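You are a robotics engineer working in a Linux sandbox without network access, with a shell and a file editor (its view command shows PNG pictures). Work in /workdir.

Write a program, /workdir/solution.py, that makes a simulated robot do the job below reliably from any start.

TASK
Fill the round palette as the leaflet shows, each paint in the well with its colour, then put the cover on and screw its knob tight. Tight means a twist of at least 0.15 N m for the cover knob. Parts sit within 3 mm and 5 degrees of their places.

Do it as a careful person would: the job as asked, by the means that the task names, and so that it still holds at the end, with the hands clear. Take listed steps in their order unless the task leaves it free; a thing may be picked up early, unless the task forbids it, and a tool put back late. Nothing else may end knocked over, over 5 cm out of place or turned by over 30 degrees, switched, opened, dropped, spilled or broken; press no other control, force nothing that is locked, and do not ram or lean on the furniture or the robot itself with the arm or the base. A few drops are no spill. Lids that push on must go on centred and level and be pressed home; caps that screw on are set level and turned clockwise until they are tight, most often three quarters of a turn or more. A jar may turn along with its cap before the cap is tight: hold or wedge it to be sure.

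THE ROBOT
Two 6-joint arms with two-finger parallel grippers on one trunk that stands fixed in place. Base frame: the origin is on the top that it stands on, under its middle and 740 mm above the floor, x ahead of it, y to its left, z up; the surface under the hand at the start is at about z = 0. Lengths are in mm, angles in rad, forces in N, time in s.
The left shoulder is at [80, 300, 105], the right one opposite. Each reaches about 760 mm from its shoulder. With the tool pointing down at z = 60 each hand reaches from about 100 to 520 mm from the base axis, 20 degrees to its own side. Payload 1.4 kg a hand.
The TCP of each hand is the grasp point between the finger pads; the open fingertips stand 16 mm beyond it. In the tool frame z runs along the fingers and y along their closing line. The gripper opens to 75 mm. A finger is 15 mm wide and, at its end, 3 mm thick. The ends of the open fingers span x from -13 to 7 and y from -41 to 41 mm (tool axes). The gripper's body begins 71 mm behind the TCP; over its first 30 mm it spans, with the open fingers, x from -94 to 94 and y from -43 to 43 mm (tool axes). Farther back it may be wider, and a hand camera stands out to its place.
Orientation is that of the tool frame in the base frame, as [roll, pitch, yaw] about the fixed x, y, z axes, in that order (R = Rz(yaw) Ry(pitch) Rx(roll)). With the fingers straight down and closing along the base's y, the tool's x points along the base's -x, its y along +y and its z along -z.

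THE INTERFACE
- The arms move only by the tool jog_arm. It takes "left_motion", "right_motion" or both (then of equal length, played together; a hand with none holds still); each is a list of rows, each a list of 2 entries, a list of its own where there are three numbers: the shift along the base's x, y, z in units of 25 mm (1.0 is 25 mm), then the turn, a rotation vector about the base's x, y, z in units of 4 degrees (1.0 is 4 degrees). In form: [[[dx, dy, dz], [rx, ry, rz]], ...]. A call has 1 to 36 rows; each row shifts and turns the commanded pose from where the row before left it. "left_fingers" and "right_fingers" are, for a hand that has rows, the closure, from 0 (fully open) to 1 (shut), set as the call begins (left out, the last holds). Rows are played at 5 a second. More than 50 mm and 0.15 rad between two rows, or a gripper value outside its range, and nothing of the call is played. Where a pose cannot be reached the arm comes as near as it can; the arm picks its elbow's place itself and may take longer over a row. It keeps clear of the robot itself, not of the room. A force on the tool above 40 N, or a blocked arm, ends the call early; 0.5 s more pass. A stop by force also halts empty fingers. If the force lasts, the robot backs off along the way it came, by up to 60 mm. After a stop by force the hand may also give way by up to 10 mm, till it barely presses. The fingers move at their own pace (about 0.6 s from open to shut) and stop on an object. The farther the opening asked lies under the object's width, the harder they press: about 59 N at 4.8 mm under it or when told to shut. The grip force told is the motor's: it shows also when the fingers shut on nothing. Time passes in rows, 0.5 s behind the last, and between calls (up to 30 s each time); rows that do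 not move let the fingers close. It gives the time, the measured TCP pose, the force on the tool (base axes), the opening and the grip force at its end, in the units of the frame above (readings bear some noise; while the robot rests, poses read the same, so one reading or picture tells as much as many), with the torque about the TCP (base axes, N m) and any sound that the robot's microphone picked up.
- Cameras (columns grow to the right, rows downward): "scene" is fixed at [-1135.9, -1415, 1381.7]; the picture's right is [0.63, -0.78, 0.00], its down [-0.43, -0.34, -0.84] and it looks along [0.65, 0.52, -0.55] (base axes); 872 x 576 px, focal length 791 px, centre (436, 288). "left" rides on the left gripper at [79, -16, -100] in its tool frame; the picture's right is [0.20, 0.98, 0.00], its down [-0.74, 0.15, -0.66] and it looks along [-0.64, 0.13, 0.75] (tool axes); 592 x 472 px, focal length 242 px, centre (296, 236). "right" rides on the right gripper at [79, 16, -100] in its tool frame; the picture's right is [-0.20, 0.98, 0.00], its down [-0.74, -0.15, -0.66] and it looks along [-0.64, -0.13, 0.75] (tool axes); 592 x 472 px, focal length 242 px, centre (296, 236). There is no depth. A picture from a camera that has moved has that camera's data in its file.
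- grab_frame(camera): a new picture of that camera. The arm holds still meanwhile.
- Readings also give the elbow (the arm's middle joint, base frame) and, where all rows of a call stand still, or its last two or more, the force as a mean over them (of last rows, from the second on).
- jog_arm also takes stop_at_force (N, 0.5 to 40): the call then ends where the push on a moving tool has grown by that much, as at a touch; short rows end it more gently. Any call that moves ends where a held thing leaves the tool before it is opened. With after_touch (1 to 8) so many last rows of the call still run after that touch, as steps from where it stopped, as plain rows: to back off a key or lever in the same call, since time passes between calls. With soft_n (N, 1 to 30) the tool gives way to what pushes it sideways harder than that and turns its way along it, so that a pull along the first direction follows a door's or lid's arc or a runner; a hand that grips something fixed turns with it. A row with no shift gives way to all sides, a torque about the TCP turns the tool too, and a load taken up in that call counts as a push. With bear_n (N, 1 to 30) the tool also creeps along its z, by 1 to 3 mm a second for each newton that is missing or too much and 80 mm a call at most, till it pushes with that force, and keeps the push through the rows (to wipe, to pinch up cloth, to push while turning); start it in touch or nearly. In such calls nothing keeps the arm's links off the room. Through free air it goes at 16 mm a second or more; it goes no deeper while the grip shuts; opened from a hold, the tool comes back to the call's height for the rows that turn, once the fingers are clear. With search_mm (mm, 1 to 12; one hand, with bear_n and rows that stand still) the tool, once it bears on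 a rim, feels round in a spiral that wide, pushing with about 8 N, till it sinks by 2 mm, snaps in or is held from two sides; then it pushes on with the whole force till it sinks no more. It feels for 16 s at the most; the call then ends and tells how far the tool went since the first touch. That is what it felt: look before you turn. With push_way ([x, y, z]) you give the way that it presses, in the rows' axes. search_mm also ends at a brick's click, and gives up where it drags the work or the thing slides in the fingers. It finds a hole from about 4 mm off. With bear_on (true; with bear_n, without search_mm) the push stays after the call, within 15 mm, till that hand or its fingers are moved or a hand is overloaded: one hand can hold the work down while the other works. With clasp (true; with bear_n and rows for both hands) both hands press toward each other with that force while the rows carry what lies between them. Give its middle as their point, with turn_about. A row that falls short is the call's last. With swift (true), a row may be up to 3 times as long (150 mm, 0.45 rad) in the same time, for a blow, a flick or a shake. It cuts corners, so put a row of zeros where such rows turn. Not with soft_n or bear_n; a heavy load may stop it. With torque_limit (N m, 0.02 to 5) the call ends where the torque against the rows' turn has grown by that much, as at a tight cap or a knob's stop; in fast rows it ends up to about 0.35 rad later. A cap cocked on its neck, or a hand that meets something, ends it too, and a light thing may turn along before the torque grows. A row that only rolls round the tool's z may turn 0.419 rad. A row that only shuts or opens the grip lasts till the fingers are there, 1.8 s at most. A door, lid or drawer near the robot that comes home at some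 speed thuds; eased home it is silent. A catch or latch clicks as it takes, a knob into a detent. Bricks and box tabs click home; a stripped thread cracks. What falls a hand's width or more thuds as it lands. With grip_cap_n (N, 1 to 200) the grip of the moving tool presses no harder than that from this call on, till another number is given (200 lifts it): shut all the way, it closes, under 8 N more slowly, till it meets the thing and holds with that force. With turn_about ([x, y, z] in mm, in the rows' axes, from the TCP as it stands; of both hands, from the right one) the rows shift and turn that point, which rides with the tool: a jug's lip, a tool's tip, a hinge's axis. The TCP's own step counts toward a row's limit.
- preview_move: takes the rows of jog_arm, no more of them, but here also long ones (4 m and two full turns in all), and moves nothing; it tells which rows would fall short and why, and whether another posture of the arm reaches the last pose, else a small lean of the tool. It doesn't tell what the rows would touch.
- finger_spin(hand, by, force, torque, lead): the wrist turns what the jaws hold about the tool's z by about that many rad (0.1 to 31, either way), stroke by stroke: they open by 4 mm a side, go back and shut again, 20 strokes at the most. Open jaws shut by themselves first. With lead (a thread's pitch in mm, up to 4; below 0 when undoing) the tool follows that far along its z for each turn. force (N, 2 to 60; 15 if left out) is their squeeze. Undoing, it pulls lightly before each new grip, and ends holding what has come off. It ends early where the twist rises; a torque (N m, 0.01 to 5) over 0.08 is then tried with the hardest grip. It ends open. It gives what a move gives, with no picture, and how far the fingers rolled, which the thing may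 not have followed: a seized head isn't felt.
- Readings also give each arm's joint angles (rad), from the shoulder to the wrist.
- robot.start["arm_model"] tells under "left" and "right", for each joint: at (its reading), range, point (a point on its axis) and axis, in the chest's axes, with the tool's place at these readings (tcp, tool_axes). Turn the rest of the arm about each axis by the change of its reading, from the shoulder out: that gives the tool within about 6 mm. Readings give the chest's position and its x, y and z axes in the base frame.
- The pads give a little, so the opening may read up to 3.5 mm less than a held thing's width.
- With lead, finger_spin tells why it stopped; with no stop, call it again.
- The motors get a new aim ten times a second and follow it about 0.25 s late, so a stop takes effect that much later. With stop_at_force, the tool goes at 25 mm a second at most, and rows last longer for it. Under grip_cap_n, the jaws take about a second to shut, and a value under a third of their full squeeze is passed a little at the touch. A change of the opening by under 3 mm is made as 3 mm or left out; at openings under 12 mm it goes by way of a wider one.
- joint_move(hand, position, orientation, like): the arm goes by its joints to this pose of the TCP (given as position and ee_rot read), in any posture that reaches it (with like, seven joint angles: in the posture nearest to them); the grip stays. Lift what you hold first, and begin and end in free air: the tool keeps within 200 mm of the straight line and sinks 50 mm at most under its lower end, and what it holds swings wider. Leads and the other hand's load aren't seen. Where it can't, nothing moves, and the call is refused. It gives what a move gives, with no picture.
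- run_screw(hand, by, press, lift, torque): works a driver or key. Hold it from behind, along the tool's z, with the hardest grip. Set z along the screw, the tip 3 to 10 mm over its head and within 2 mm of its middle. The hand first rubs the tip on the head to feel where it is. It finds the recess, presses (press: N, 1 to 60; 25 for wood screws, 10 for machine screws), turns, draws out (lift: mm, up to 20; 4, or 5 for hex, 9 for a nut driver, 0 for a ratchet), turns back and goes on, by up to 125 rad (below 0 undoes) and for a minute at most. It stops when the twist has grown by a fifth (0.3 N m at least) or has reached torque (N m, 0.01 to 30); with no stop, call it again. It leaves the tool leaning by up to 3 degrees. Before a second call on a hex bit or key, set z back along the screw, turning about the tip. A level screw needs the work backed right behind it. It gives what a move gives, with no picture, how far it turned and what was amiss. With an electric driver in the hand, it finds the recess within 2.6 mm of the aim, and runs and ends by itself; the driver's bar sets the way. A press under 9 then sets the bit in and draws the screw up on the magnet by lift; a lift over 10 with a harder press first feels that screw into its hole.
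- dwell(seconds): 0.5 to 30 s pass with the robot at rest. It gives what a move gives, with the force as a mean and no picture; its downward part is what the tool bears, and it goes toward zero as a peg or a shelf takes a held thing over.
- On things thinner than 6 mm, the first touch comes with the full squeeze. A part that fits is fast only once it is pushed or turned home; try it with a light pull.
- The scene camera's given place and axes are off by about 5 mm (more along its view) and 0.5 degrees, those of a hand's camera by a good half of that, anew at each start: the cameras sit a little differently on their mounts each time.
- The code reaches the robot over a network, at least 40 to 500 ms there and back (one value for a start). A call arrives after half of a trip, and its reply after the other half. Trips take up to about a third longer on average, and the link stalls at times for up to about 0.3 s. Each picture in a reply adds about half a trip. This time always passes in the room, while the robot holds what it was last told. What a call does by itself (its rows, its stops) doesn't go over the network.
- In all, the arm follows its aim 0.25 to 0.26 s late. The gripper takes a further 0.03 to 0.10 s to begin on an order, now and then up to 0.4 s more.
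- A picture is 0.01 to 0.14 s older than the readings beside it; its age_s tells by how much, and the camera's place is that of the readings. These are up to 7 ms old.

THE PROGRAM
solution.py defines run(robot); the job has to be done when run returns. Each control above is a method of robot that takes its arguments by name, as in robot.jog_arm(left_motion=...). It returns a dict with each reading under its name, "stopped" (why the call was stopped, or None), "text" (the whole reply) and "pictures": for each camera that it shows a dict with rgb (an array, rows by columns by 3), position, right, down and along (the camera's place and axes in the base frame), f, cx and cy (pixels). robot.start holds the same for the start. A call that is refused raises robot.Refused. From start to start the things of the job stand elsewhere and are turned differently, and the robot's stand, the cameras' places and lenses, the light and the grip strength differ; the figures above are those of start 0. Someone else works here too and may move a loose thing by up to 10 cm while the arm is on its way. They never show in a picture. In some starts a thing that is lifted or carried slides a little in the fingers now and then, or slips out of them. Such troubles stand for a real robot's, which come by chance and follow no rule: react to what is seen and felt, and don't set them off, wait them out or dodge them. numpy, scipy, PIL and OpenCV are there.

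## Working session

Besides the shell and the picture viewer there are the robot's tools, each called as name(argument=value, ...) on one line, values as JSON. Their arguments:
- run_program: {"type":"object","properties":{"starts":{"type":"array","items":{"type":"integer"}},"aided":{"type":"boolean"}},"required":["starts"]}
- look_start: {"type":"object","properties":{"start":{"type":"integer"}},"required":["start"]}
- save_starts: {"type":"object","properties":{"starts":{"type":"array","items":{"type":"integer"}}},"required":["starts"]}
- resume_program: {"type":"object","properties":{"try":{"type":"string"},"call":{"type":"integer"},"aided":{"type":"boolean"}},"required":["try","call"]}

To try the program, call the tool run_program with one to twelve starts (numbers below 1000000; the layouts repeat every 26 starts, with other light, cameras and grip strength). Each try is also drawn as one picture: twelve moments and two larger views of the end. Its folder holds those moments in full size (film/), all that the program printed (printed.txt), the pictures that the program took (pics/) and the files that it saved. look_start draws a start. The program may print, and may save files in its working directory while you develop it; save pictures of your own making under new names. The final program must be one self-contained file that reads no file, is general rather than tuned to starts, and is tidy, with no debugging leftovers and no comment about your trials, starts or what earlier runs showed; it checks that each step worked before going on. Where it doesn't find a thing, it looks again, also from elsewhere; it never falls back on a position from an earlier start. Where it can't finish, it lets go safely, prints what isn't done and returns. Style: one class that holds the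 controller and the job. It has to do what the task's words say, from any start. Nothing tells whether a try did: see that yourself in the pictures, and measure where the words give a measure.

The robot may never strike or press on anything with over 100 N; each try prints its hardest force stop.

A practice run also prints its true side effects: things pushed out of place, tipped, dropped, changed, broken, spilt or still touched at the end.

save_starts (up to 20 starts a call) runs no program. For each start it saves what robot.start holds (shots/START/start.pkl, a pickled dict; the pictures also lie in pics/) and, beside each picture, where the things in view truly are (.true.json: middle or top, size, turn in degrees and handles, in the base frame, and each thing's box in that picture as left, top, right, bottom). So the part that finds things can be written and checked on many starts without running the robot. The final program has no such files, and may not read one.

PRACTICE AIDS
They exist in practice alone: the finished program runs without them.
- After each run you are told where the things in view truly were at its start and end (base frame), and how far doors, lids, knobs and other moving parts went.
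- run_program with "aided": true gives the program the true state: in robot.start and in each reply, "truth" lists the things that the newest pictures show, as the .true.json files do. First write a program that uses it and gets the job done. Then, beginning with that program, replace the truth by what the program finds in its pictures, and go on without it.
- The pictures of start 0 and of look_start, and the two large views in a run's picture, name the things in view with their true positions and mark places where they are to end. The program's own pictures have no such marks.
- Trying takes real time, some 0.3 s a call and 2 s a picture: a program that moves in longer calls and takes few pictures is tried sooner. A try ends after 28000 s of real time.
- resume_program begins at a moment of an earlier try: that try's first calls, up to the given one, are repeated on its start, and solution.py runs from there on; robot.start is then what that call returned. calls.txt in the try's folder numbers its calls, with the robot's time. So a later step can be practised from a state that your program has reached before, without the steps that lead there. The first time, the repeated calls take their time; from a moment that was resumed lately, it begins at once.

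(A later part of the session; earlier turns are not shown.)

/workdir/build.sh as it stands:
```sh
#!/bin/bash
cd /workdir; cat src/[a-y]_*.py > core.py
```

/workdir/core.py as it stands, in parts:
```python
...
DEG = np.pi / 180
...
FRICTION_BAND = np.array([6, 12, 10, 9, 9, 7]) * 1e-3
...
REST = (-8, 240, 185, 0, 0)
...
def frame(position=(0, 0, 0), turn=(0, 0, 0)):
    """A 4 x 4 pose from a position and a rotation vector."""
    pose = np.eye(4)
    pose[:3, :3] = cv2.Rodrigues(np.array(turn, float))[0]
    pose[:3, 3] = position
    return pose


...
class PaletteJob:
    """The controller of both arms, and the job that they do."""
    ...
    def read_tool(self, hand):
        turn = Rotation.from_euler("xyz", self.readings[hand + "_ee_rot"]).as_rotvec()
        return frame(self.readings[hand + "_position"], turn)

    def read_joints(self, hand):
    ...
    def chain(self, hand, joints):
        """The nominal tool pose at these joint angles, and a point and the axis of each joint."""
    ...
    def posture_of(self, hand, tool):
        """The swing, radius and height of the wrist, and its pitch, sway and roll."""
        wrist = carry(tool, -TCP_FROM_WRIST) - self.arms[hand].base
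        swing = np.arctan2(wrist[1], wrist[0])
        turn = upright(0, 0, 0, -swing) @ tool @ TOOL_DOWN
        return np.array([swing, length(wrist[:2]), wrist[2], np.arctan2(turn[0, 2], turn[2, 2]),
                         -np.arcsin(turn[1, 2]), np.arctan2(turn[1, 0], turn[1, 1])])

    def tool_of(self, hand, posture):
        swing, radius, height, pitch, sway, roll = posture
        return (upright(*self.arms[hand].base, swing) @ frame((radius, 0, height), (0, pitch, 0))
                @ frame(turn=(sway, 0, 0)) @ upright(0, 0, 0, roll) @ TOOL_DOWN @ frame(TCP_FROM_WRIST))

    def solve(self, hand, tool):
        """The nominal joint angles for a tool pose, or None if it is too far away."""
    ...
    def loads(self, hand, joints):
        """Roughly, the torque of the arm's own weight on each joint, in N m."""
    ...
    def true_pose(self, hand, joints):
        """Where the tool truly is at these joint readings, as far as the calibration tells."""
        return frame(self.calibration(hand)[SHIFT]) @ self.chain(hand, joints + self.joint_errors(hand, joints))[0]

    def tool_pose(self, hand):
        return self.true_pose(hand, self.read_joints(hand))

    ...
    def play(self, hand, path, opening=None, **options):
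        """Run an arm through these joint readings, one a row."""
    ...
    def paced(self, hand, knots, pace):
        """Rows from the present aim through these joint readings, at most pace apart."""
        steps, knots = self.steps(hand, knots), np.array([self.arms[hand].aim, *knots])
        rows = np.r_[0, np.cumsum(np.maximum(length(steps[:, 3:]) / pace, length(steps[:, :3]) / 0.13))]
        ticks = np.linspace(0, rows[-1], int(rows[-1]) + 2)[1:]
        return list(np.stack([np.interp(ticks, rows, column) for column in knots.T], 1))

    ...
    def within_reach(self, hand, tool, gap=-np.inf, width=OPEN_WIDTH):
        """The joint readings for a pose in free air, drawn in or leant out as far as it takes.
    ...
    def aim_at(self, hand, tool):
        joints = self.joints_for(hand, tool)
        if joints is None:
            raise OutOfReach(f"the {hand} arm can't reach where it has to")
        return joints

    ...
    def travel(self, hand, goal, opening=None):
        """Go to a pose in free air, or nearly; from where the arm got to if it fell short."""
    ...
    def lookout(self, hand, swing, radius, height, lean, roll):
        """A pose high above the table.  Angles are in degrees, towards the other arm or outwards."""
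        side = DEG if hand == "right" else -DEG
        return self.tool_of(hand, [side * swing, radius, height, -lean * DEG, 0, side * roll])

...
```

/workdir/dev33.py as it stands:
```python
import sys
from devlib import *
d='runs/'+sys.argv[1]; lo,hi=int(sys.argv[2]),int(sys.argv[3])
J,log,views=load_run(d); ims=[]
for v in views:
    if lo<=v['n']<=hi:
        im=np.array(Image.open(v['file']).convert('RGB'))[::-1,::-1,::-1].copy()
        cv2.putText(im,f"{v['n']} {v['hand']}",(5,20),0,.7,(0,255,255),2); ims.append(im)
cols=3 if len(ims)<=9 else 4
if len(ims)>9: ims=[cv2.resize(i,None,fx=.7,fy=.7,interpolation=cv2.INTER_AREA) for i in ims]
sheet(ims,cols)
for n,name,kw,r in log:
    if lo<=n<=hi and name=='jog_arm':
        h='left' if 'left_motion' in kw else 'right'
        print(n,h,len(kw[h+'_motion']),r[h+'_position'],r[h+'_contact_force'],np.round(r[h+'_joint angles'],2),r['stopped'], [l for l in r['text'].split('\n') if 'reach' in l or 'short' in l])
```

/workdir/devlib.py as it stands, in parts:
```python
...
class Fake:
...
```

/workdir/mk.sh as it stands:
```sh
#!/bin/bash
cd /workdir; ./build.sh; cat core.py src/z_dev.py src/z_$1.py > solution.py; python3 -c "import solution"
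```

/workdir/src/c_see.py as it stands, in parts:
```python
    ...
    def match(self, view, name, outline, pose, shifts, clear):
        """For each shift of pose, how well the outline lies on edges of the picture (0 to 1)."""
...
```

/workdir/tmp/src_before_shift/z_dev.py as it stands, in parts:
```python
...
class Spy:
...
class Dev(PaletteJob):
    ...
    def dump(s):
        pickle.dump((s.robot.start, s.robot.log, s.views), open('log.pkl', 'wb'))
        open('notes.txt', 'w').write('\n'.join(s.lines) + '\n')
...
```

View /workdir/tmp/b.png

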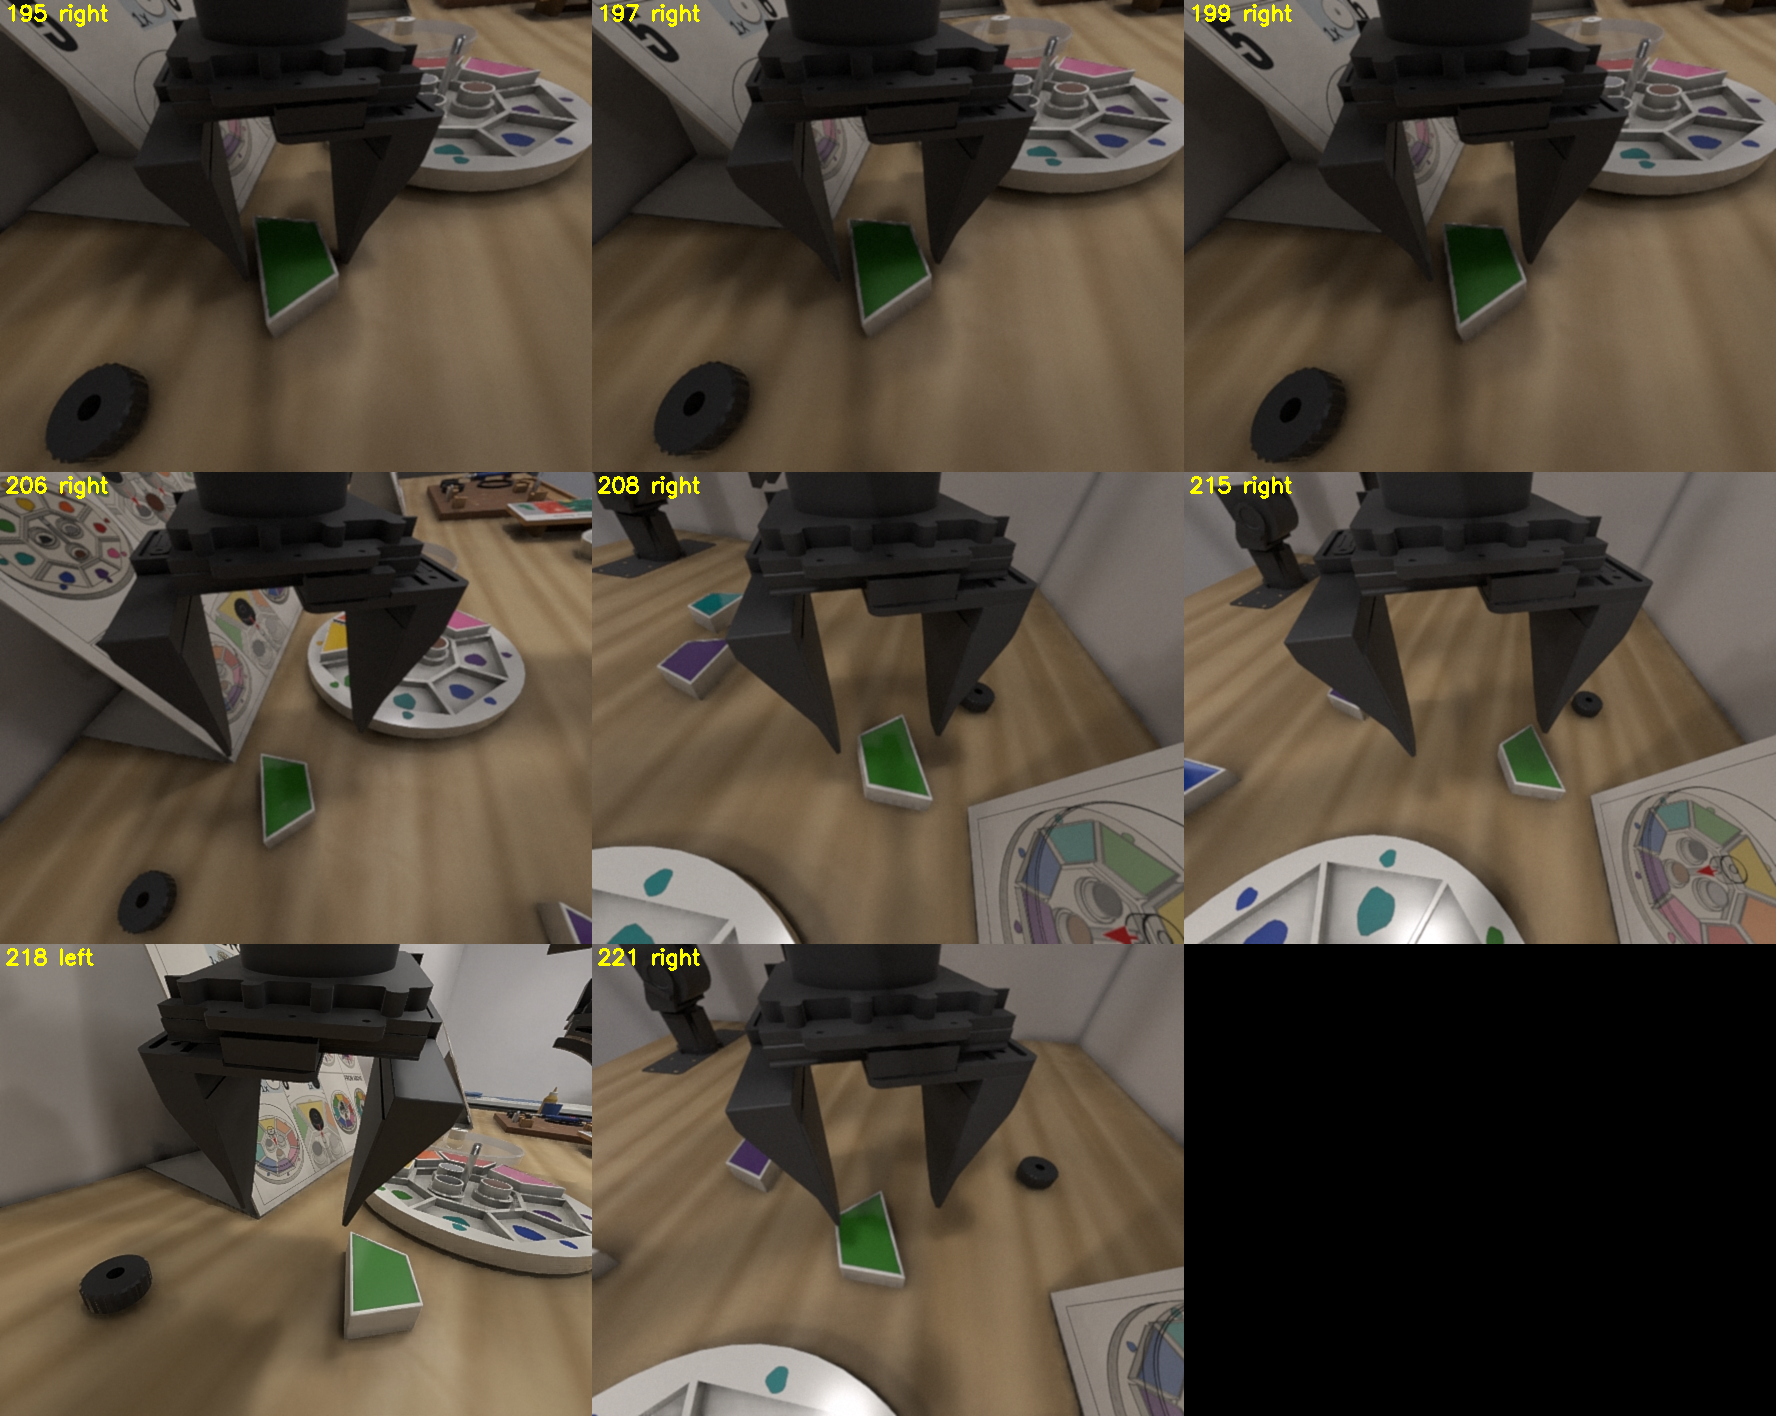

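```bash
cd /workdir && cat > dev81.py <<'E'
import sys,re,glob
from devlib import *
rows=[]
for d in sorted(sum((glob.glob(f'runs/{p}_*') for p in sys.argv[1:]),[])):
    st,log,views=pickle.load(open(d+'/log.pkl','rb')); J=PaletteJob(Fake(st)); L={l[0]:l for l in log}
    for l in open(d+'/notes.txt'):
        m=re.match(r'\[(\d+) t=\d+\] settle rot \[(.*)\] pos \[(.*)\]',l)
        if not m: continue
        n=int(m[1]); _,name,kw,r=L[n]
        if name!='jog_arm': continue
        h='left' if 'left_motion' in kw else 'right'; J.readings=r
        post=J.posture_of(h,J.read_tool(h)); q=J.read_joints(h)
        rows.append((post[1],*np.array(m[3].split(),float),len(kw[h+'_motion']),J.loads(h,q)[1],J.loads(h,q)[2],h=='left'))
R=np.array(rows,float); print(len(R))
for lo in range(100,560,40):
    s=R[(R[:,0]>=lo)&(R[:,0]<lo+40)]
    if len(s): print(lo,len(s),'mean',s[:,1:4].mean(0),'std',s[:,1:4].std(0),'max|z|',np.abs(s[:,3]).max(),'p95',np.percentile(np.abs(s[:,3]),95).round(1),'loads',s[:,5:7].mean(0))
E
python3 dev81.py 042 043
```

```text
2102
100 6 mean [-0.31  0.2   0.07] std [0.75 0.69 0.74] max|z| 1.29 p95 1.2 loads [0.73 4.46]
140 32 mean [-0.14  0.08  0.13] std [0.73 0.76 0.71] max|z| 1.94 p95 1.3 loads [1.45 4.19]
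180 64 mean [0.01 0.08 0.26] std [0.71 0.53 0.78] max|z| 2.77 p95 1.5 loads [2.69 4.11]
220 127 mean [-0.22  0.19  0.1 ] std [0.77 0.69 0.73] max|z| 2.23 p95 1.4 loads [3.76 4.28]
260 225 mean [-0.12 -0.02 -0.04] std [0.82 0.78 0.84] max|z| 3.54 p95 1.6 loads [4.98 4.42]
300 415 mean [-0.07 -0.06 -0.09] std [0.77 0.8  0.92] max|z| 5.16 p95 1.9 loads [6.06 4.37]
340 474 mean [-0.05 -0.12  0.08] std [0.83 0.9  1.3 ] max|z| 5.88 p95 2.7 loads [7.21 4.42]
380 262 mean [ 0.04  0.06 -0.06] std [0.82 0.87 1.38] max|z| 5.63 p95 2.6 loads [8.27 4.44]
420 220 mean [-0.04 -0.02 -0.03] std [0.84 0.87 1.33] max|z| 5.15 p95 2.6 loads [9.38 4.51]
460 239 mean [-0.05 -0.04 -0.3 ] std [0.91 0.87 2.01] max|z| 8.32 p95 4.0 loads [10.47  4.61]
500 38 mean [-0.22 -0.21 -0.41] std [0.91 0.77 2.59] max|z| 10.25 p95 4.4 loads [11.32  4.96]
```

```bash
cd /workdir && cat > dev82.py <<'E'
import sys,re,glob
from devlib import *
rows=[]
for d in sorted(sum((glob.glob(f'runs/{p}_*') for p in sys.argv[1:]),[])):
    st,log,views=pickle.load(open(d+'/log.pkl','rb')); J=PaletteJob(Fake(st)); L={l[0]:l for l in log}
    for l in open(d+'/notes.txt'):
        m=re.match(r'\[(\d+) t=\d+\] settle rot \[(.*)\] pos \[(.*)\]',l)
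        if not m: continue
        n=int(m[1]); _,name,kw,r=L[n]
        if name!='jog_arm': continue
        h='left' if 'left_motion' in kw else 'right'; J.readings=r
        post=J.posture_of(h,J.read_tool(h)); q=J.read_joints(h)
        tool,points,axes=J.chain(h,q); Jac=np.hstack([axes,np.cross(axes,tool[:3,3]-points)]).T
        e=np.r_[np.array(m[2].split(),float)*DEG,np.array(m[3].split(),float)]
        dq=np.linalg.solve(Jac,e)*1e3
        dz=sum(row[0][2] for row in kw[h+'_motion'])*25
        rows.append((post[1],*dq,len(kw[h+'_motion']),dz,int(d.split('start')[1]),h=='left',e[5]))
R=np.array(rows,float); pickle.dump(R,open('tmp/settles.pkl','wb'))
for lo in range(180,540,60):
  for tag,sel in (('down',R[:,8]<-8),('same',np.abs(R[:,8])<=8)):
    s=R[(R[:,0]>=lo)&(R[:,0]<lo+60)&sel]
    if len(s): print(lo,tag,len(s),'mean',s[:,1:7].mean(0),'std',s[:,1:7].std(0))
s=R[R[:,0]>420]
for st in np.unique(s[:,9]):
    print(int(st),[ (h, int((m:=(s[:,9]==st)&(s[:,10]==h)).sum()), s[m,11].std().round(1) if m.any() else None) for h in (0,1)])
E
python3 dev82.py 042 043 | sed 's/np.float64//g'
```

```text
180 down 123 mean [ 1.39  0.72 -1.53  2.67 -0.76 -1.91] std [3.1  3.69 3.93 4.19 3.   3.71]
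180 same 10 mean [-0.99 -0.37 -1.38  0.82 -0.33  1.59] std [1.03 1.82 2.64 3.32 1.75 3.36]
240 down 126 mean [ 0.2   1.38 -1.57  3.28 -0.4  -0.23] std [3.07 4.02 4.88 4.28 3.77 3.47]
240 same 157 mean [ 0.13  0.47 -0.41  1.26  0.24  0.58] std [2.45 3.28 4.36 3.67 2.56 4.11]
300 down 412 mean [ 0.01  1.43 -1.69  2.81 -0.02 -0.  ] std [2.58 3.85 4.88 4.54 2.95 2.67]
300 same 208 mean [-0.17  0.83 -0.54  0.99  0.53  0.77] std [2.12 3.26 4.59 3.77 2.09 3.97]
360 down 444 mean [-0.22  0.69 -1.23  2.57  0.86  0.26] std [2.37 4.59 5.56 5.04 3.06 2.62]
360 same 87 mean [ 0.11  0.35 -0.8   0.94  0.23  0.09] std [1.84 3.71 4.33 4.   1.8  2.25]
420 down 263 mean [-0.22  2.04 -3.13  3.72  0.59  0.01] std [1.99 5.06 8.33 5.96 2.67 2.24]
420 same 107 mean [ 0.09  0.48 -0.11  0.49 -0.05  0.03] std [1.87 3.59 6.39 4.66 1.63 2.32]
480 down 70 mean [-0.17  3.72 -4.55  3.28 -0.12 -0.4 ] std [ 1.47 10.04 16.78 11.42  2.44  2.02]
480 same 57 mean [-0.33  1.12 -0.86  1.16  0.28  0.54] std [1.65 5.79 9.12 5.83 1.92 2.01]
64 [(0, 11, (0.7)), (1, 8, (1.6))]
68 [(0, 8, (1.6)), (1, 13, (2.6))]
70 [(0, 4, (0.5)), (1, 7, (3.0))]
73 [(0, 10, (1.9)), (1, 15, (1.4))]
74 [(0, 11, (0.8)), (1, 6, (0.6))]
75 [(0, 10, (1.3)), (1, 4, (1.6))]
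76 [(0, 17, (1.0)), (1, 8, (1.6))]
77 [(0, 11, (1.9)), (1, 8, (1.4))]
78 [(0, 21, (2.9)), (1, 7, (1.6))]
79 [(0, 10, (0.9)), (1, 4, (1.1))]
80 [(0, 15, (1.7)), (1, 11, (1.9))]
81 [(0, 10, (1.1)), (1, 10, (1.7))]
82 [(0, 16, (2.0)), (1, 10, (1.5))]
83 [(0, 16, (1.3)), (1, 0, None)]
84 [(0, 11, (1.2)), (1, 2, (0.9))]
85 [(0, 19, (2.7)), (1, 9, (3.2))]
87 [(0, 10, (1.7)), (1, 12, (0.9))]
88 [(0, 13, (1.2)), (1, 7, (1.5))]
89 [(0, 15, (2.7)), (1, 10, (1.3))]
90 [(0, 8, (1.4)), (1, 12, (1.3))]
91 [(0, 12, (2.1)), (1, 8, (1.7))]
92 [(0, 14, (1.5)), (1, 15, (1.9))]
93 [(0, 9, (1.3)), (1, 11, (1.3))]
94 [(0, 10, (1.0)), (1, 9, (1.8))]
```

```bash
cd /workdir && cat > src/z_shake.py <<'E'
def run(robot):
    J = Dev(Spy(robot)); out = []
    rng = np.random.default_rng(0)
    for hand in ('left', 'right'):
      for radius in (300, 420, 500):
        side = 1 if hand == 'right' else -1
        swing = 0.0 if hand == 'left' else 0.75
        if hand == 'right' and radius == 300:
            J.travel('left', J.lookout('left', *REST))
        tool = J.tool_of(hand, [swing, radius, 225 if radius < 480 else 215, 0 if radius < 480 else -0.2, 0, 0])
        J.travel(hand, tool)
        joints = J.aim_at(hand, tool)
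        for label, scale in (('1', [1, 1, 1, 1, 1, 1]), ('1.5', [1, 1.5, 1.2, 1, 1, 1]), ('2', [1, 2, 1.4, 1, 1, 1]), ('2.7', [1, 2.7, 1.6, 1, 1, 1])):
            res = []
            for dz in (20, 16, -12, 8, 20, 0):
                J.play(hand, J.paced(hand, [J.within_reach(hand, frame((rng.normal()*3, rng.normal()*3, dz)) @ tool)], 15))
                widths = np.linspace(2.6, 0.4, 12)
                shake = list(joints + np.outer((-1) ** np.arange(12) * widths, FRICTION_BAND * [1, 1, -1, 1, 1, 1] * scale))
                try: J.play(hand, J.paced(hand, [joints], 15) + shake + [joints])
                except Failure as e: print(e)
                res.append(np.r_[(J.read_joints(hand) - joints)[1:4] * 1e3, (J.tool_pose(hand) - tool)[:3, 3]])
            res = np.array(res)
            print(hand, radius, label, 'z', res[:, 5].round(1), 'std q', res[:, :3].std(0).round(1), 'xyz', res[:, 3:].std(0).round(1))
E
./mk.sh shake
```

```text
(no output)
```

run_program(starts=[85,78], aided=true)

```text
start 85: the program crashed; ended at 113 s after 50 calls; force stops 0; side effects: none; picture: runs/044_start85/film.png
truly, at the start (base frame, mm): round palette middle [401.0, -211.0, 35.0], turned -91.0 degrees; blue paint pan middle [224.0, -87.0, 10.0], turned -30.0 degrees; red paint pan middle [386.0, -40.0, 10.0], turned -2.0 degrees; green paint pan middle [503.0, -18.0, 10.0], turned 23.0 degrees; purple paint pan middle [309.0, 43.0, 10.0], turned 4.0 degrees; orange paint pan middle [482.0, 87.0, 10.0], turned -13.0 degrees; pink paint pan middle [401.0, 161.0, 10.0], turned -20.0 degrees; grey paint pot middle [234.0, -310.0, 10.0], turned -77.0 degrees; black paint pot middle [162.0, -325.0, 10.0], turned -79.0 degrees; brown paint pot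 middle [228.0, -381.0, 10.0], turned -101.0 degrees; palette cover middle [412.0, -496.0, 18.0], turned -94.0 degrees; cover knob middle [568.0, 64.0, 9.0], turned -61.0 degrees; palette leaflet middle [648.0, -254.0, 133.0], turned -90.0 degrees; saucer middle [57.0, -535.0, 14.0], turned -90.0 degrees
truly, at the end (base frame, mm): round palette middle [401.0, -211.0, 35.0], turned -91.0 degrees; blue paint pan middle [224.0, -87.0, 10.0], turned -30.0 degrees; red paint pan middle [386.0, -40.0, 10.0], turned -2.0 degrees; green paint pan middle [503.0, -18.0, 10.0], turned 23.0 degrees; purple paint pan middle [309.0, 43.0, 10.0], turned 4.0 degrees; orange paint pan middle [482.0, 87.0, 10.0], turned -13.0 degrees; pink paint pan middle [401.0, 161.0, 10.0], turned -20.0 degrees; grey paint pot middle [234.0, -310.0, 10.0], turned -77.0 degrees; black paint pot middle [162.0, -325.0, 10.0], turned -79.0 degrees; brown paint pot middle [228.0, -381.0, 10.0], turned -101.0 degrees; palette cover middle [412.0, -496.0, 18.0], turned -94.0 degrees; cover knob middle [568.0, 64.0, 9.0], turned -61.0 degrees; palette leaflet middle [648.0, -254.0, 133.0], turned -90.0 degrees; saucer middle [57.0, -535.0, 14.0], turned -90.0 degrees
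left 300 1 z [-0.5 -0.3 -0.7  0.2  0.5  0.7] std q [2.6 4.5 3. ] xyz [0.6 0.2 0.5]
left 300 1.5 z [0.9 1.1 1.7 1.8 1.5 1.6] std q [2.9 3.8 3. ] xyz [0.5 0.3 0.3]
left 300 2 z [2.6 3.8 2.1 3.3 2.8 2.8] std q [1.4 2.8 1.7] xyz [0.5 0.6 0.5]
left 300 2.7 z [4.  4.3 2.3 2.7 2.  3.5] std q [1.4 3.3 2.7] xyz [0.5 0.3 0.8]
Traceback (most recent call last):
  File "solution.py", line 1962, in run
    joints = J.aim_at(hand, tool)
  File "solution.py", line 1165, in aim_at
    raise OutOfReach(f"the {hand} arm can't reach where it has to")
<run_path>.OutOfReach: the left arm can't reach where it has to

start 78: the program crashed; ended at 111 s after 50 calls; force stops 0; side effects: none; picture: runs/044_start78/film.png
truly, at the start (base frame, mm): round palette middle [337.0, -202.0, 35.0], turned -99.0 degrees; red paint pan middle [376.0, -13.0, 10.0], turned -1.0 degrees; green paint pan middle [473.0, -15.0, 10.0], turned 12.0 degrees; purple paint pan middle [289.0, -14.0, 10.0], turned -13.0 degrees; orange paint pan middle [470.0, 85.0, 10.0], turned -5.0 degrees; teal paint pan middle [245.0, 189.0, 10.0], turned -12.0 degrees; pink paint pan middle [353.0, 81.0, 10.0], turned -27.0 degrees; grey paint pot middle [210.0, -369.0, 10.0], turned -91.0 degrees; black paint pot middle [210.0, -429.0, 10.0], turned -61.0 degrees; brown paint pot middle [223.0, -505.0, 10.0], turned -103.0 degrees; palette cover middle [408.0, -466.0, 18.0], turned -92.0 degrees; cover knob middle [462.0, 195.0, 9.0], turned -96.0 degrees; palette leaflet middle [644.0, -154.0, 133.0], turned -92.0 degrees; saucer middle [57.0, -535.0, 14.0], turned -90.0 degrees
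truly, at the end (base frame, mm): round palette middle [337.0, -202.0, 35.0], turned -99.0 degrees; red paint pan middle [376.0, -13.0, 10.0], turned -1.0 degrees; green paint pan middle [473.0, -15.0, 10.0], turned 12.0 degrees; purple paint pan middle [289.0, -14.0, 10.0], turned -13.0 degrees; orange paint pan middle [470.0, 85.0, 10.0], turned -5.0 degrees; teal paint pan middle [245.0, 189.0, 10.0], turned -12.0 degrees; pink paint pan middle [353.0, 81.0, 10.0], turned -27.0 degrees; grey paint pot middle [210.0, -369.0, 10.0], turned -91.0 degrees; black paint pot middle [210.0, -429.0, 10.0], turned -61.0 degrees; brown paint pot middle [223.0, -505.0, 10.0], turned -103.0 degrees; palette cover middle [408.0, -466.0, 18.0], turned -92.0 degrees; cover knob middle [462.0, 195.0, 9.0], turned -96.0 degrees; palette leaflet middle [644.0, -154.0, 133.0], turned -92.0 degrees; saucer middle [57.0, -535.0, 14.0], turned -90.0 degrees
left 300 1 z [ 0.7 -1.   0.3 -0.5 -0.2  0.4] std q [2.3 4.6 2.7] xyz [0.5 0.3 0.6]
left 300 1.5 z [-0.5  0.1  2.3  0.7  2.   2.4] std q [4.7 9.4 5.9] xyz [0.9 0.4 1.1]
left 300 2 z [1.6 2.4 3.4 3.5 3.1 2.1] std q [2.  2.8 1.8] xyz [0.5 0.4 0.7]
left 300 2.7 z [2.7 2.4 2.  2.  3.2 2.4] std q [3.1 3.3 1.3] xyz [0.7 0.5 0.4]
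Traceback (most recent call last):
  File "solution.py", line 1962, in run
    joints = J.aim_at(hand, tool)
  File "solution.py", line 1165, in aim_at
    raise OutOfReach(f"the {hand} arm can't reach where it has to")
<run_path>.OutOfReach: the left arm can't reach where it has to
```

```bash
cd /workdir && cat > src/z_shake.py <<'E'
def run(robot):
    J = Dev(Spy(robot)); out = []
    rng = np.random.default_rng(0)
    for hand in ('left', 'right'):
      for radius, pitch in ((420, -0.1), (470, -0.15), (500, -0.3)):
        swing = 0.1 if hand == 'left' else 0.72
        if hand == 'right' and radius == 420:
            J.travel('left', J.lookout('left', *REST))
        tool = J.tool_of(hand, [swing, radius, 208, pitch, 0, 0])
        J.travel(hand, tool)
        joints = J.within_reach(hand, tool); tool = J.true_pose(hand, joints); print(joints, tool[:3, 3])
        for label, scale, n in (('1', [1, 1, 1, 1, 1, 1], 12), ('1.5', [1, 1.5, 1, 1, 1, 1], 12), ('2', [1, 2, 1, 1, 1, 1], 12), ('slow', [1, 1, 1, 1, 1, 1], 6)):
            res = []
            for dz in (20, 16, -10, 8, 20, 0):
                try:
                    J.play(hand, J.paced(hand, [J.within_reach(hand, frame((rng.normal()*3, rng.normal()*3, dz)) @ tool)], 15))
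                    widths = np.linspace(2.6 if n == 12 else 2, 0.4, n)
                    shake = joints + np.outer((-1) ** np.arange(n) * widths, FRICTION_BAND * [1, 1, -1, 1, 1, 1] * scale)
                    J.play(hand, J.paced(hand, [joints], 15) + list(np.repeat(shake, 12 // n, 0)) + [joints])
                except Failure as e: print(e)
                res.append(np.r_[(J.read_joints(hand) - joints)[1:4] * 1e3, (J.tool_pose(hand) - tool)[:3, 3]])
            res = np.array(res)
            print(hand, radius, label, 'z', res[:, 5].round(1), 'std q', res[:, :3].std(0).round(1), 'xyz', res[:, 3:].std(0).round(1))
E
./mk.sh shake
```

```text
(no output)
```

run_program(starts=[85,78], aided=true)

```text
start 85: the program ran to its end; ended at 697 s after 295 calls; force stops 0; side effects: none; picture: runs/045_start85/film.png
truly, at the start (base frame, mm): round palette middle [401.0, -211.0, 35.0], turned -91.0 degrees; blue paint pan middle [224.0, -87.0, 10.0], turned -30.0 degrees; red paint pan middle [386.0, -40.0, 10.0], turned -2.0 degrees; green paint pan middle [503.0, -18.0, 10.0], turned 23.0 degrees; purple paint pan middle [309.0, 43.0, 10.0], turned 4.0 degrees; orange paint pan middle [482.0, 87.0, 10.0], turned -13.0 degrees; pink paint pan middle [401.0, 161.0, 10.0], turned -20.0 degrees; grey paint pot middle [234.0, -310.0, 10.0], turned -77.0 degrees; black paint pot middle [162.0, -325.0, 10.0], turned -79.0 degrees; brown paint pot middle [228.0, -381.0, 10.0], turned -101.0 degrees; palette cover middle [412.0, -496.0, 18.0], turned -94.0 degrees; cover knob middle [568.0, 64.0, 9.0], turned -61.0 degrees; palette leaflet middle [648.0, -254.0, 133.0], turned -90.0 degrees; saucer middle [57.0, -535.0, 14.0], turned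 -90.0 degrees
truly, at the end (base frame, mm): round palette middle [401.0, -211.0, 35.0], turned -91.0 degrees; blue paint pan middle [224.0, -87.0, 10.0], turned -30.0 degrees; red paint pan middle [386.0, -40.0, 10.0], turned -2.0 degrees; green paint pan middle [503.0, -18.0, 10.0], turned 23.0 degrees; purple paint pan middle [309.0, 43.0, 10.0], turned 4.0 degrees; orange paint pan middle [482.0, 87.0, 10.0], turned -13.0 degrees; teal paint pan middle [264.0, 142.0, 10.0], turned -2.0 degrees; pink paint pan middle [401.0, 161.0, 10.0], turned -20.0 degrees; grey paint pot middle [234.0, -310.0, 10.0], turned -77.0 degrees; black paint pot middle [162.0, -325.0, 10.0], turned -79.0 degrees; brown paint pot middle [228.0, -381.0, 10.0], turned -101.0 degrees; palette cover middle [412.0, -496.0, 18.0], turned -94.0 degrees; cover knob middle [568.0, 64.0, 9.0], turned -61.0 degrees; palette leaflet middle [648.0, -254.0, 133.0], turned -90.0 degrees
[ 0.1   0.58 -0.58 -0.11 -0.   -0.  ] [450.89 339.31 143.05]
left 420 1 z [-1.4 -0.6 -2.6 -1.3 -1.5 -4.4] std q [2.9 6.1 4.5] xyz [0.5 0.6 1.2]
left 420 1.5 z [-2.8 -1.6 -1.3 -2.4 -2.  -2.3] std q [3.7 5.6 2.8] xyz [0.7 0.5 0.5]
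left 420 2 z [-2.2  0.5 -1.2  0.  -1.2 -1.3] std q [2.5 5.8 3.8] xyz [0.7 0.6 0.9]
left 420 slow z [-2.6  1.   1.2 -2.6  0.8 -1.6] std q [3.9 3.9 2.6] xyz [0.4 0.5 1.7]
[ 0.1   0.67 -0.73 -0.1  -0.   -0.  ] [479.27 342.16 141.9 ]
left 470 1 z [-1.2  0.2  1.1 -3.2 -1.2  1.7] std q [4.7 9.4 2.7] xyz [1.2 0.5 1.6]
left 470 1.5 z [-0.2 -2.3 -3.8 -1.2  0.4  0.1] std q [4.  8.8 4. ] xyz [0.8 0.7 1.5]
left 470 2 z [ 0.7 -1.  -1.8 -2.5  1.6  0.4] std q [3.5 6.5 3.4] xyz [0.8 0.5 1.5]
left 470 slow z [-1.6 -2.5 -1.6 -1.8  0.7 -2. ] std q [2.1 4.8 2.1] xyz [0.7 0.4 1. ]
[ 0.1   0.83 -1.   -0.15 -0.   -0.  ] [536.74 347.92 141.03]
left 500 1 z [-2.5 -1.  -7.3  1.4 -3.4 -8. ] std q [ 5.  11.2  6.1] xyz [0.4 0.9 3.3]
left 500 1.5 z [-1.7 -0.9 -4.4 -5.4 -3.7 -3.2] std q [4.1 8.  3.5] xyz [0.6 0.3 1.5]
left 500 2 z [-7.7 -1.7 -0.8  0.4 -6.2 -4.9] std q [5.6 6.6 3.8] xyz [0.6 0.6 3. ]
left 500 slow z [ 2.3 -1.5 -4.7 -1.8 -3.2 -5. ] std q [3.4 7.9 4.1] xyz [0.6 0.4 2.4]
[ 0.72  0.58 -0.58 -0.11 -0.   -0.  ] [355.38 -40.92 143.05]
right 420 1 z [-1.5 -0.9 -2.8 -2.5 -0.  -1.6] std q [2.8 1.9 1.9] xyz [0.5 0.5 0.9]
right 420 1.5 z [-2.4 -1.7 -2.  -2.3 -2.6 -1.6] std q [1.4 2.6 1.5] xyz [0.3 0.4 0.4]
right 420 2 z [-2.7 -2.7 -1.4 -1.6 -0.5 -0.8] std q [2.  5.4 3. ] xyz [0.4 0.4 0.8]
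right 420 slow z [-1.5 -0.9 -1.9 -1.5 -2.1 -0.9] std q [2.  2.7 2.4] xyz [0.3 0.3 0.4]
[ 0.72  0.67 -0.74 -0.1  -0.   -0.  ] [376.82 -22.12 141.9 ]
right 470 1 z [-1.6 -5.6 -0.6 -3.  -1.9 -3.6] std q [3.4 8.3 3.8] xyz [0.2 0.9 1.6]
right 470 1.5 z [-4.4 -3.5 -1.1  0.1 -2.2 -4.8] std q [2.5 8.8 5.6] xyz [0.4 0.3 1.8]
right 470 2 z [-3.6 -3.1 -1.3 -2.9 -2.6 -2.3] std q [1.6 3.1 1.3] xyz [0.5 0.4 0.7]
right 470 slow z [-4.3 -4.9 -4.3  0.1 -2.1 -4.7] std q [6.1 6.9 3.5] xyz [0.7 0.3 1.8]
[ 0.72  0.83 -1.01 -0.14 -0.   -0.  ] [420.24  15.97 141.03]
right 500 1 z [-5.9 -7.1  1.  -7.9 -1.4  1.5] std q [ 5.3 15.5  8.1] xyz [0.4 0.4 3.8]
right 500 1.5 z [-5.5 -9.6  0.4 -1.3  0.3 -8.6] std q [ 8.1 18.4  9. ] xyz [0.5 0.3 4.1]
right 500 2 z [-5.9 -5.9  1.6 -0.4 -5.  -3.8] std q [10.6 27.2 13.1] xyz [0.6 0.9 2.9]
right 500 slow z [ -9.4  -4.  -10.6  -6.7  -4.8  -7.6] std q [ 6.  11.3  5.6] xyz [0.7 0.2 2.3]

start 78: the program ran to its end; ended at 685 s after 295 calls; force stops 0; side effects: none; picture: runs/045_start78/film.png
truly, at the start (base frame, mm): round palette middle [337.0, -202.0, 35.0], turned -99.0 degrees; red paint pan middle [376.0, -13.0, 10.0], turned -1.0 degrees; green paint pan middle [473.0, -15.0, 10.0], turned 12.0 degrees; purple paint pan middle [289.0, -14.0, 10.0], turned -13.0 degrees; orange paint pan middle [470.0, 85.0, 10.0], turned -5.0 degrees; teal paint pan middle [245.0, 189.0, 10.0], turned -12.0 degrees; pink paint pan middle [353.0, 81.0, 10.0], turned -27.0 degrees; grey paint pot middle [210.0, -369.0, 10.0], turned -91.0 degrees; black paint pot middle [210.0, -429.0, 10.0], turned -61.0 degrees; brown paint pot middle [223.0, -505.0, 10.0], turned -103.0 degrees; palette cover middle [408.0, -466.0, 18.0], turned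 -92.0 degrees; cover knob middle [462.0, 195.0, 9.0], turned -96.0 degrees; palette leaflet middle [644.0, -154.0, 133.0], turned -92.0 degrees; saucer middle [57.0, -535.0, 14.0], turned -90.0 degrees
truly, at the end (base frame, mm): round palette middle [337.0, -202.0, 35.0], turned -99.0 degrees; blue paint pan middle [170.0, -81.0, 10.0], turned -1.0 degrees; red paint pan middle [376.0, -13.0, 10.0], turned -1.0 degrees; green paint pan middle [473.0, -15.0, 10.0], turned 12.0 degrees; purple paint pan middle [289.0, -14.0, 10.0], turned -13.0 degrees; orange paint pan middle [470.0, 85.0, 10.0], turned -5.0 degrees; pink paint pan middle [353.0, 81.0, 10.0], turned -27.0 degrees; grey paint pot middle [210.0, -369.0, 10.0], turned -91.0 degrees; black paint pot middle [210.0, -429.0, 10.0], turned -61.0 degrees; brown paint pot middle [223.0, -505.0, 10.0], turned -103.0 degrees; palette cover middle [408.0, -466.0, 18.0], turned -92.0 degrees; cover knob middle [462.0, 195.0, 9.0], turned -96.0 degrees; palette leaflet middle [644.0, -154.0, 133.0], turned -92.0 degrees
[ 0.1   0.58 -0.58 -0.11 -0.   -0.  ] [450.99 339.31 143.15]
left 420 1 z [-2.3  0.4 -0.9 -3.8 -3.8 -1.6] std q [2.9 5.  3.9] xyz [0.6 0.2 1.5]
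left 420 1.5 z [-3.5 -0.1 -1.1 -3.5 -1.2  0.7] std q [ 5.9 11.9  7. ] xyz [0.9 0.3 1.6]
left 420 2 z [-0.9 -2.  -2.8 -0.4 -0.3 -2.7] std q [5.2 9.9 4.8] xyz [1.  0.7 1.1]
left 420 slow z [-2.1 -1.6 -2.8 -1.5 -1.9 -2.2] std q [1.7 3.7 2.3] xyz [0.5 0.7 0.4]
[ 0.1   0.67 -0.73 -0.1  -0.   -0.  ] [479.37 342.16 142.  ]
left 470 1 z [ 1.7 -0.4 -2.4 -1.4 -3.6  0.2] std q [4.7 7.6 4.6] xyz [0.7 1.  1.7]
left 470 1.5 z [ 0.4 -0.9 -6.3 -3.5 -1.7 -5.2] std q [3.8 7.6 4.3] xyz [0.4 1.  2.3]
left 470 2 z [-4.1 -1.4 -3.9 -1.7  0.1 -1.6] std q [ 7.5 11.   6.7] xyz [0.6 0.6 1.5]
left 470 slow z [-1.  -0.1 -2.5 -5.3 -2.2 -0. ] std q [8.  8.1 5.3] xyz [0.4 0.3 1.8]
[ 0.1   0.83 -1.01 -0.14 -0.   -0.  ] [536.84 347.92 141.13]
left 500 1 z [ 0.1 -8.1  1.1 -6.7  0.3 -9.4] std q [ 8.  21.5 10.1] xyz [1.2 0.8 4.4]
left 500 1.5 z [ 1.9 -0.  -2.6  1.3  3.5 -6.3] std q [ 5.1 12.4  4.7] xyz [1.1 0.8 3.2]
left 500 2 z [ 1.5 -3.6 -4.8 -3.9  0.3 -1.9] std q [ 5.6 17.4  7. ] xyz [1.3 0.7 2.3]
left 500 slow z [-1.6 -4.2 -8.3 -1.5 -0.5 -3. ] std q [ 6.2 11.7  7.3] xyz [0.6 0.4 2.6]
[ 0.72  0.58 -0.59 -0.11 -0.   -0.  ] [355.48 -40.92 143.15]
right 420 1 z [-3.  -1.3 -2.7 -0.6 -1.5 -0.3] std q [3.5 7.  3.6] xyz [0.3 0.7 1. ]
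right 420 1.5 z [-3.4 -1.9 -1.9 -0.5 -0.3 -0.9] std q [4.5 5.2 3.5] xyz [0.6 0.5 1.1]
right 420 2 z [ 2.2  2.7 -0.1 -1.2  1.5  4.6] std q [ 6.7 12.1  7.8] xyz [0.5 0.8 1.9]
right 420 slow z [ 0.4 -1.6  2.8  2.6  3.4  1.9] std q [2.  6.3 4.7] xyz [0.6 0.7 1.7]
[ 0.72  0.67 -0.74 -0.1  -0.   -0.  ] [376.92 -22.12 142.  ]
right 470 1 z [ 2.8  1.5  0.3  3.8  0.5 -1.1] std q [3.6 6.2 3. ] xyz [0.5 1.  1.6]
right 470 1.5 z [ 5.4  2.8  1.9  5.5  2.3 -0.7] std q [3.3 5.6 2.3] xyz [0.7 0.8 2.1]
right 470 2 z [ 4.2  0.9 -1.9  5.   0.7  3.5] std q [6.2 6.4 2.9] xyz [0.6 1.  2.4]
right 470 slow z [-1.4  1.2 -0.6 -1.8  4.3 -0. ] std q [3.7 8.4 4.7] xyz [0.5 0.3 2. ]
[ 0.72  0.84 -1.02 -0.14 -0.   -0.  ] [420.34  15.97 141.13]
right 500 1 z [-1.8 -5.8  1.3 -2.1  4.  -2.8] std q [12.6 18.   3.1] xyz [2.5 2.5 3.1]
right 500 1.5 z [-5.9  1.   1.5  2.1 -4.8  3.2] std q [ 7.6 15.1  3.1] xyz [2.2 1.8 3.5]
right 500 2 z [-0.8 -1.5  3.3 -2.   0.2 -4.8] std q [10.  18.8  5.9] xyz [2.  1.2 2.4]
right 500 slow z [ 4.1 -1.9  5.6 -3.3 -5.  -5.8] std q [8.1 9.  2.9] xyz [1.6 0.4 4.4]
```

```bash
cd /workdir && grep -E '^\[(32[5-9]|3[3-9][0-9]|4[0-4][0-9]) ' runs/043_start83/notes.txt | cut -c1-190; python3 dev33.py 043_start83 332 352
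```

```text
[325 t=562] hindrance left 1 lw 1 [-70.6  263.57  66.11 -28.88 -31.16 -24.87]
[327 t=563] hindrance right 4 lw -1 [ 74.27 311.4   79.94  -3.62  11.45 -17.69]
[328 t=563] hindrance right 4 lw 0 [ 74.34 384.79  49.52  21.6   12.28 -13.76]
[330 t=566] hindrance right 4 lw -0 [ 78.87 318.83  86.9    0.    -0.   -36.93]
[330 t=566] plan blue left [ 2.64  7.95 19.94] yaw -86.5 lean 34.0 at [ 88.83 -16.68   0.  ] yaw -18.1 lean 0.0 17.7s lw 1 room 8
[334 t=575] settle rot [ 0.12  0.26 -0.01] pos [-0.26 -0.31 -0.11]
[336 t=577] !! play left the left arm fell short [89.1, -21.3, 33.0] 54.8
[337 t=578] !! play left the left arm fell short [89.2, -21.2, 33.0] 54.8
[338 t=579] !! play left the left arm fell short [89.1, -21.2, 33.0] 54.8
[338 t=579] settle rot [-0.18 -0.07  0.58] pos [ 3.26 -0.15  3.54]
[339 t=579] survey ['blue']
[340 t=581] !! play left the left arm fell short [83.5, -18.4, 35.6] 74.8
[350 t=600] hindrance left inf lw -5 [-84.99 366.34  82.91   2.44  -5.48 -24.05]
[351 t=600] hindrance left inf lw -4 [-83.18 343.24  87.24  -4.67  -8.84 -24.95]
[354 t=608] hindrance right inf lw -5 [ 78.79 348.71  75.06   7.18   6.96  -6.84]
[355 t=608] hindrance right 5 lw -2 [ 75.93 321.91  79.94  -1.03  11.96  -4.94]
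[357 t=610] hindrance left 4 lw -2 [-82.36 374.34  79.94   5.43 -10.72 -27.06]
[359 t=611] hindrance right 5 lw -4 [ 78.49 372.12  63.86  15.24   7.76  -5.51]
[360 t=611] hindrance right 5 lw -2 [ 75.85 346.76  72.22   7.16  12.52  -3.13]
[362 t=613] hindrance left 4 lw -2 [-80.36 352.    84.2   -1.41 -14.32 -27.53]
[364 t=614] hindrance right 5 lw -3 [ 76.17 296.26  84.2   -9.2   11.12  -6.81]
[366 t=616] hindrance left 6 lw -3 [-84.18 395.99  72.22  12.38  -7.4  -26.38]
[368 t=617] hindrance right 4 lw -1 [ 75.91 370.34  61.21  15.34  12.84  -1.39]
[370 t=619] hindrance right inf lw -5 [ 78.89 346.43  76.01   7.38   3.09 -22.6 ]
[372 t=621] hindrance right inf lw -3 [ 76.63 270.34  84.93 -17.34   9.93  -8.74]
[374 t=623] hindrance right inf lw -3 [ 77.48 368.17  64.75  14.95   5.77 -20.63]
[375 t=623] hindrance right 4 lw -2 [ 76.31 388.43  50.33  22.68   8.08 -18.6 ]
[376 t=623] hindrance right inf lw -4 [ 77.47 316.31  82.91  -2.19   5.59 -21.48]
[378 t=626] hindrance right inf lw -4 [ 77.35 244.67  82.11 -25.44   8.31 -10.69]
[380 t=628] hindrance right inf lw -2 [ 76.08 339.81  75.06   5.54   8.33 -19.16]
[381 t=628] hindrance right 4 lw -1 [ 74.98 362.33  63.86  13.43  10.62 -16.79]
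[382 t=628] hindrance right 5 lw -1 [ 74.24 309.98  79.94  -3.79  11.4  -18.52]
[384 t=631] hindrance right 4 lw -0 [ 78.84 317.76  86.9    0.    -0.   -37.74]
[386 t=633] hindrance right 4 lw 0 [ 74.15 383.37  49.52  21.46  12.52 -14.39]
[388 t=634] hindrance right inf lw -4 [ 78.41 219.79  75.8  -33.46   6.17 -12.62]
[390 t=636] hindrance right 2 lw 2 [ 76.26 337.72  76.01   6.55   4.6  -34.9 ]
[392 t=638] hindrance right 4 lw 0 [ 73.18 334.11  72.22   4.28  13.75 -15.73]
[394 t=640] hindrance right 2 lw 4 [ 74.09 357.16  64.75  13.52   8.63 -31.97]
[395 t=640] plan blue right [ 3.05  5.28 21.2 ] yaw 60.0 lean 24.0 at [ 88.38 -17.27   0.  ] yaw -18.9 lean 0.0 14.9s lw 6 room 15
[398 t=648] settle rot [ 0.27  0.31 -0.23] pos [0.57 1.16 1.26]
[400 t=653] settle rot [-0.03  0.15 -0.08] pos [0.38 0.09 0.33]
[405 t=657] load blue True rot [-0.11 -0.02 -0.29] pos [-0.25 -1.44 -0.03] q 0.71 w 39.4  ([85.0, -24.0, 33.0], -39.0, 0)
[407 t=661] load blue True rot [0.03 0.01 0.32] pos [ 0.03 -0.13 -0.  ] q 0.75 w 39.4  ([182.0, 55.0, 45.0], 59.0, 1)
[408 t=664] settle rot [ 0.12  0.46 -0.1 ] pos [-0.15  1.04 -0.93]
[410 t=668] plan blue right [ 0.   0.  25.5] yaw -90.0 lean 0.0 at [180.  60.   0.] yaw 60.0 lean 0.0 0.0s lw 60 room 20
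[413 t=677] settle rot [-0.12  0.21  0.03] pos [ 0.98 -0.4   1.01]
[415 t=682] settle rot [-0.26  0.13  0.06] pos [-0.32 -1.06 -0.74]
[417 t=686] settle rot [-0.1   0.1   0.13] pos [-1.24  1.08  0.72]
[421 t=689] load blue True rot [ 0.06 -0.04 -0.43] pos [ 0.8   0.33 -0.  ] q 0.69 w 37.8  ([181.0, 62.0, 30.0], 60.0, 1)
[423 t=693] load blue True rot [-0.01  0.2  -0.19] pos [0.06 0.12 0.03] q 0.95 w 37.8  ([203.0, -61.0, 54.0], 137.0, 1)
[424 t=697] settle rot [-0.17  0.26 -0.09] pos [ 0.05  0.6  -0.41]
[425 t=697] load blue True rot [-0.03  0.12  0.01] pos [ 0.04 -0.01  0.02] q 1.00 w 37.8  ([206.0, -64.0, 36.0], 138.0, 0)
[426 t=703] shaken to 8.8 z 11.9 [-1.1, -1.9, 0.1]
[429 t=706] seated blue True q 1.00 ([205.0, -64.0, 22.0], 138.0, 0)
[429 t=706] checkpoint purple
[429 t=706] plan purple left [ 0.   0.  25.5] yaw -90.0 lean 0.0 at [231.34 169.38   0.  ] yaw -1.9 lean 0.0 1.0s lw 47 room 20
[433 t=717] settle rot [ 0.08 -0.74 -0.89] pos [ 2.54  0.91 -2.  ]
[435 t=722] settle rot [ 0.19 -0.19 -0.27] pos [ 0.44  0.35 -0.86]
[437 t=726] settle rot [ 0.01 -0.01 -0.44] pos [-0.19 -0.04 -0.57]
[441 t=729] load purple True rot [-0.    0.05  0.26] pos [ 0.43 -0.03  0.02] q 0.84 w 37.8  ([230.0, 171.0, 35.0], -2.0, 0)
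[443 t=732] load purple True rot [-0.05 -0.05 -0.21] pos [-0.03 -0.02 -0.01] q 0.74 w 37.8  ([182.0, 61.0, 49.0], 60.0, 1)
[444 t=736] settle rot [0.27 0.02 0.14] pos [ 0.54  0.51 -0.7 ]
[446 t=739] plan purple right [ 0.   0.  25.5] yaw -90.0 lean 0.0 at [180.  60.   0.] yaw 60.0 lean 0.0 0.0s lw 60 room 20
332 left 17 [106.2, -2.6, 70.6] [0.6, 0.6, 1.8] [ 1.22 -0.09  0.    2.19  0.61  1.07 -0.52] None []
334 left 11 [93.8, -10.4, 49.3] [-0.3, -0.5, -0.2] [ 1.26 -0.03  0.    2.23  0.51  1.07 -0.49] None []
336 left 15 [89.1, -21.3, 33.0] [3.0, -1.2, 1.4] [ 1.29  0.02  0.    2.26  0.41  1.09 -0.45] None ["left hand out of reach, approached as far as the arm can: row 4 (row 4: the arm would meet the robot's body; short by 7.0 mm and 0.035 rad)"]
337 left 14 [89.2, -21.2, 33.0] [2.2, 0.4, 2.3] [ 1.29  0.02  0.    2.26  0.41  1.09 -0.45] None ["left hand out of reach, approached as far as the arm can: row 1 (row 1: the arm would meet the robot's body; short by 5.0 mm and 0.017 rad)"]
338 left 14 [89.1, -21.2, 33.0] [2.1, -1.4, 2.7] [ 1.29  0.02  0.    2.26  0.41  1.09 -0.45] None ["left hand out of reach, approached as far as the arm can: row 1 (row 1: the arm would meet the robot's body; short by 5.0 mm and 0.017 rad)"]
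340 left 12 [83.5, -18.4, 35.6] [0.8, -1.0, 1.9] [ 1.3   0.01  0.    2.26  0.43  1.07 -0.44] None ["left hand out of reach, approached as far as the arm can: row 1 (row 1: the arm would meet the robot's body; short by 29.0 mm and 0.035 rad)"]
341 left 13 [264.6, 148.5, 172.2] [0.0, -1.1, -1.3] [ 0.63 -0.17  0.    1.78  1.22  1.55 -0.02] None []
343 left 14 [320.4, 60.0, 193.6] [-0.9, 0.1, -0.1] [0.61 0.03 0.   1.58 1.24 1.56 1.71] None []
345 left 25 [368.0, 231.3, 133.5] [0.4, -0.3, 1.3] [ 0.35  0.05  0.    1.74  1.27  1.55 -1.77] None []
347 left 6 [288.1, 89.4, 139.9] [0.4, -0.4, 1.7] [ 0.88 -0.18  0.    1.98  1.02  1.55 -1.76] None []
349 left 3 [287.9, 89.1, 139.6] [1.2, -0.9, 0.6] [ 0.87 -0.18  0.    1.99  1.02  1.55 -1.77] None []
352 left 22 [257.2, 329.5, 122.4] [-0.5, -0.1, -0.2] [-0.15 -0.16  0.    1.98  1.27  1.56 -0.04] None []
```

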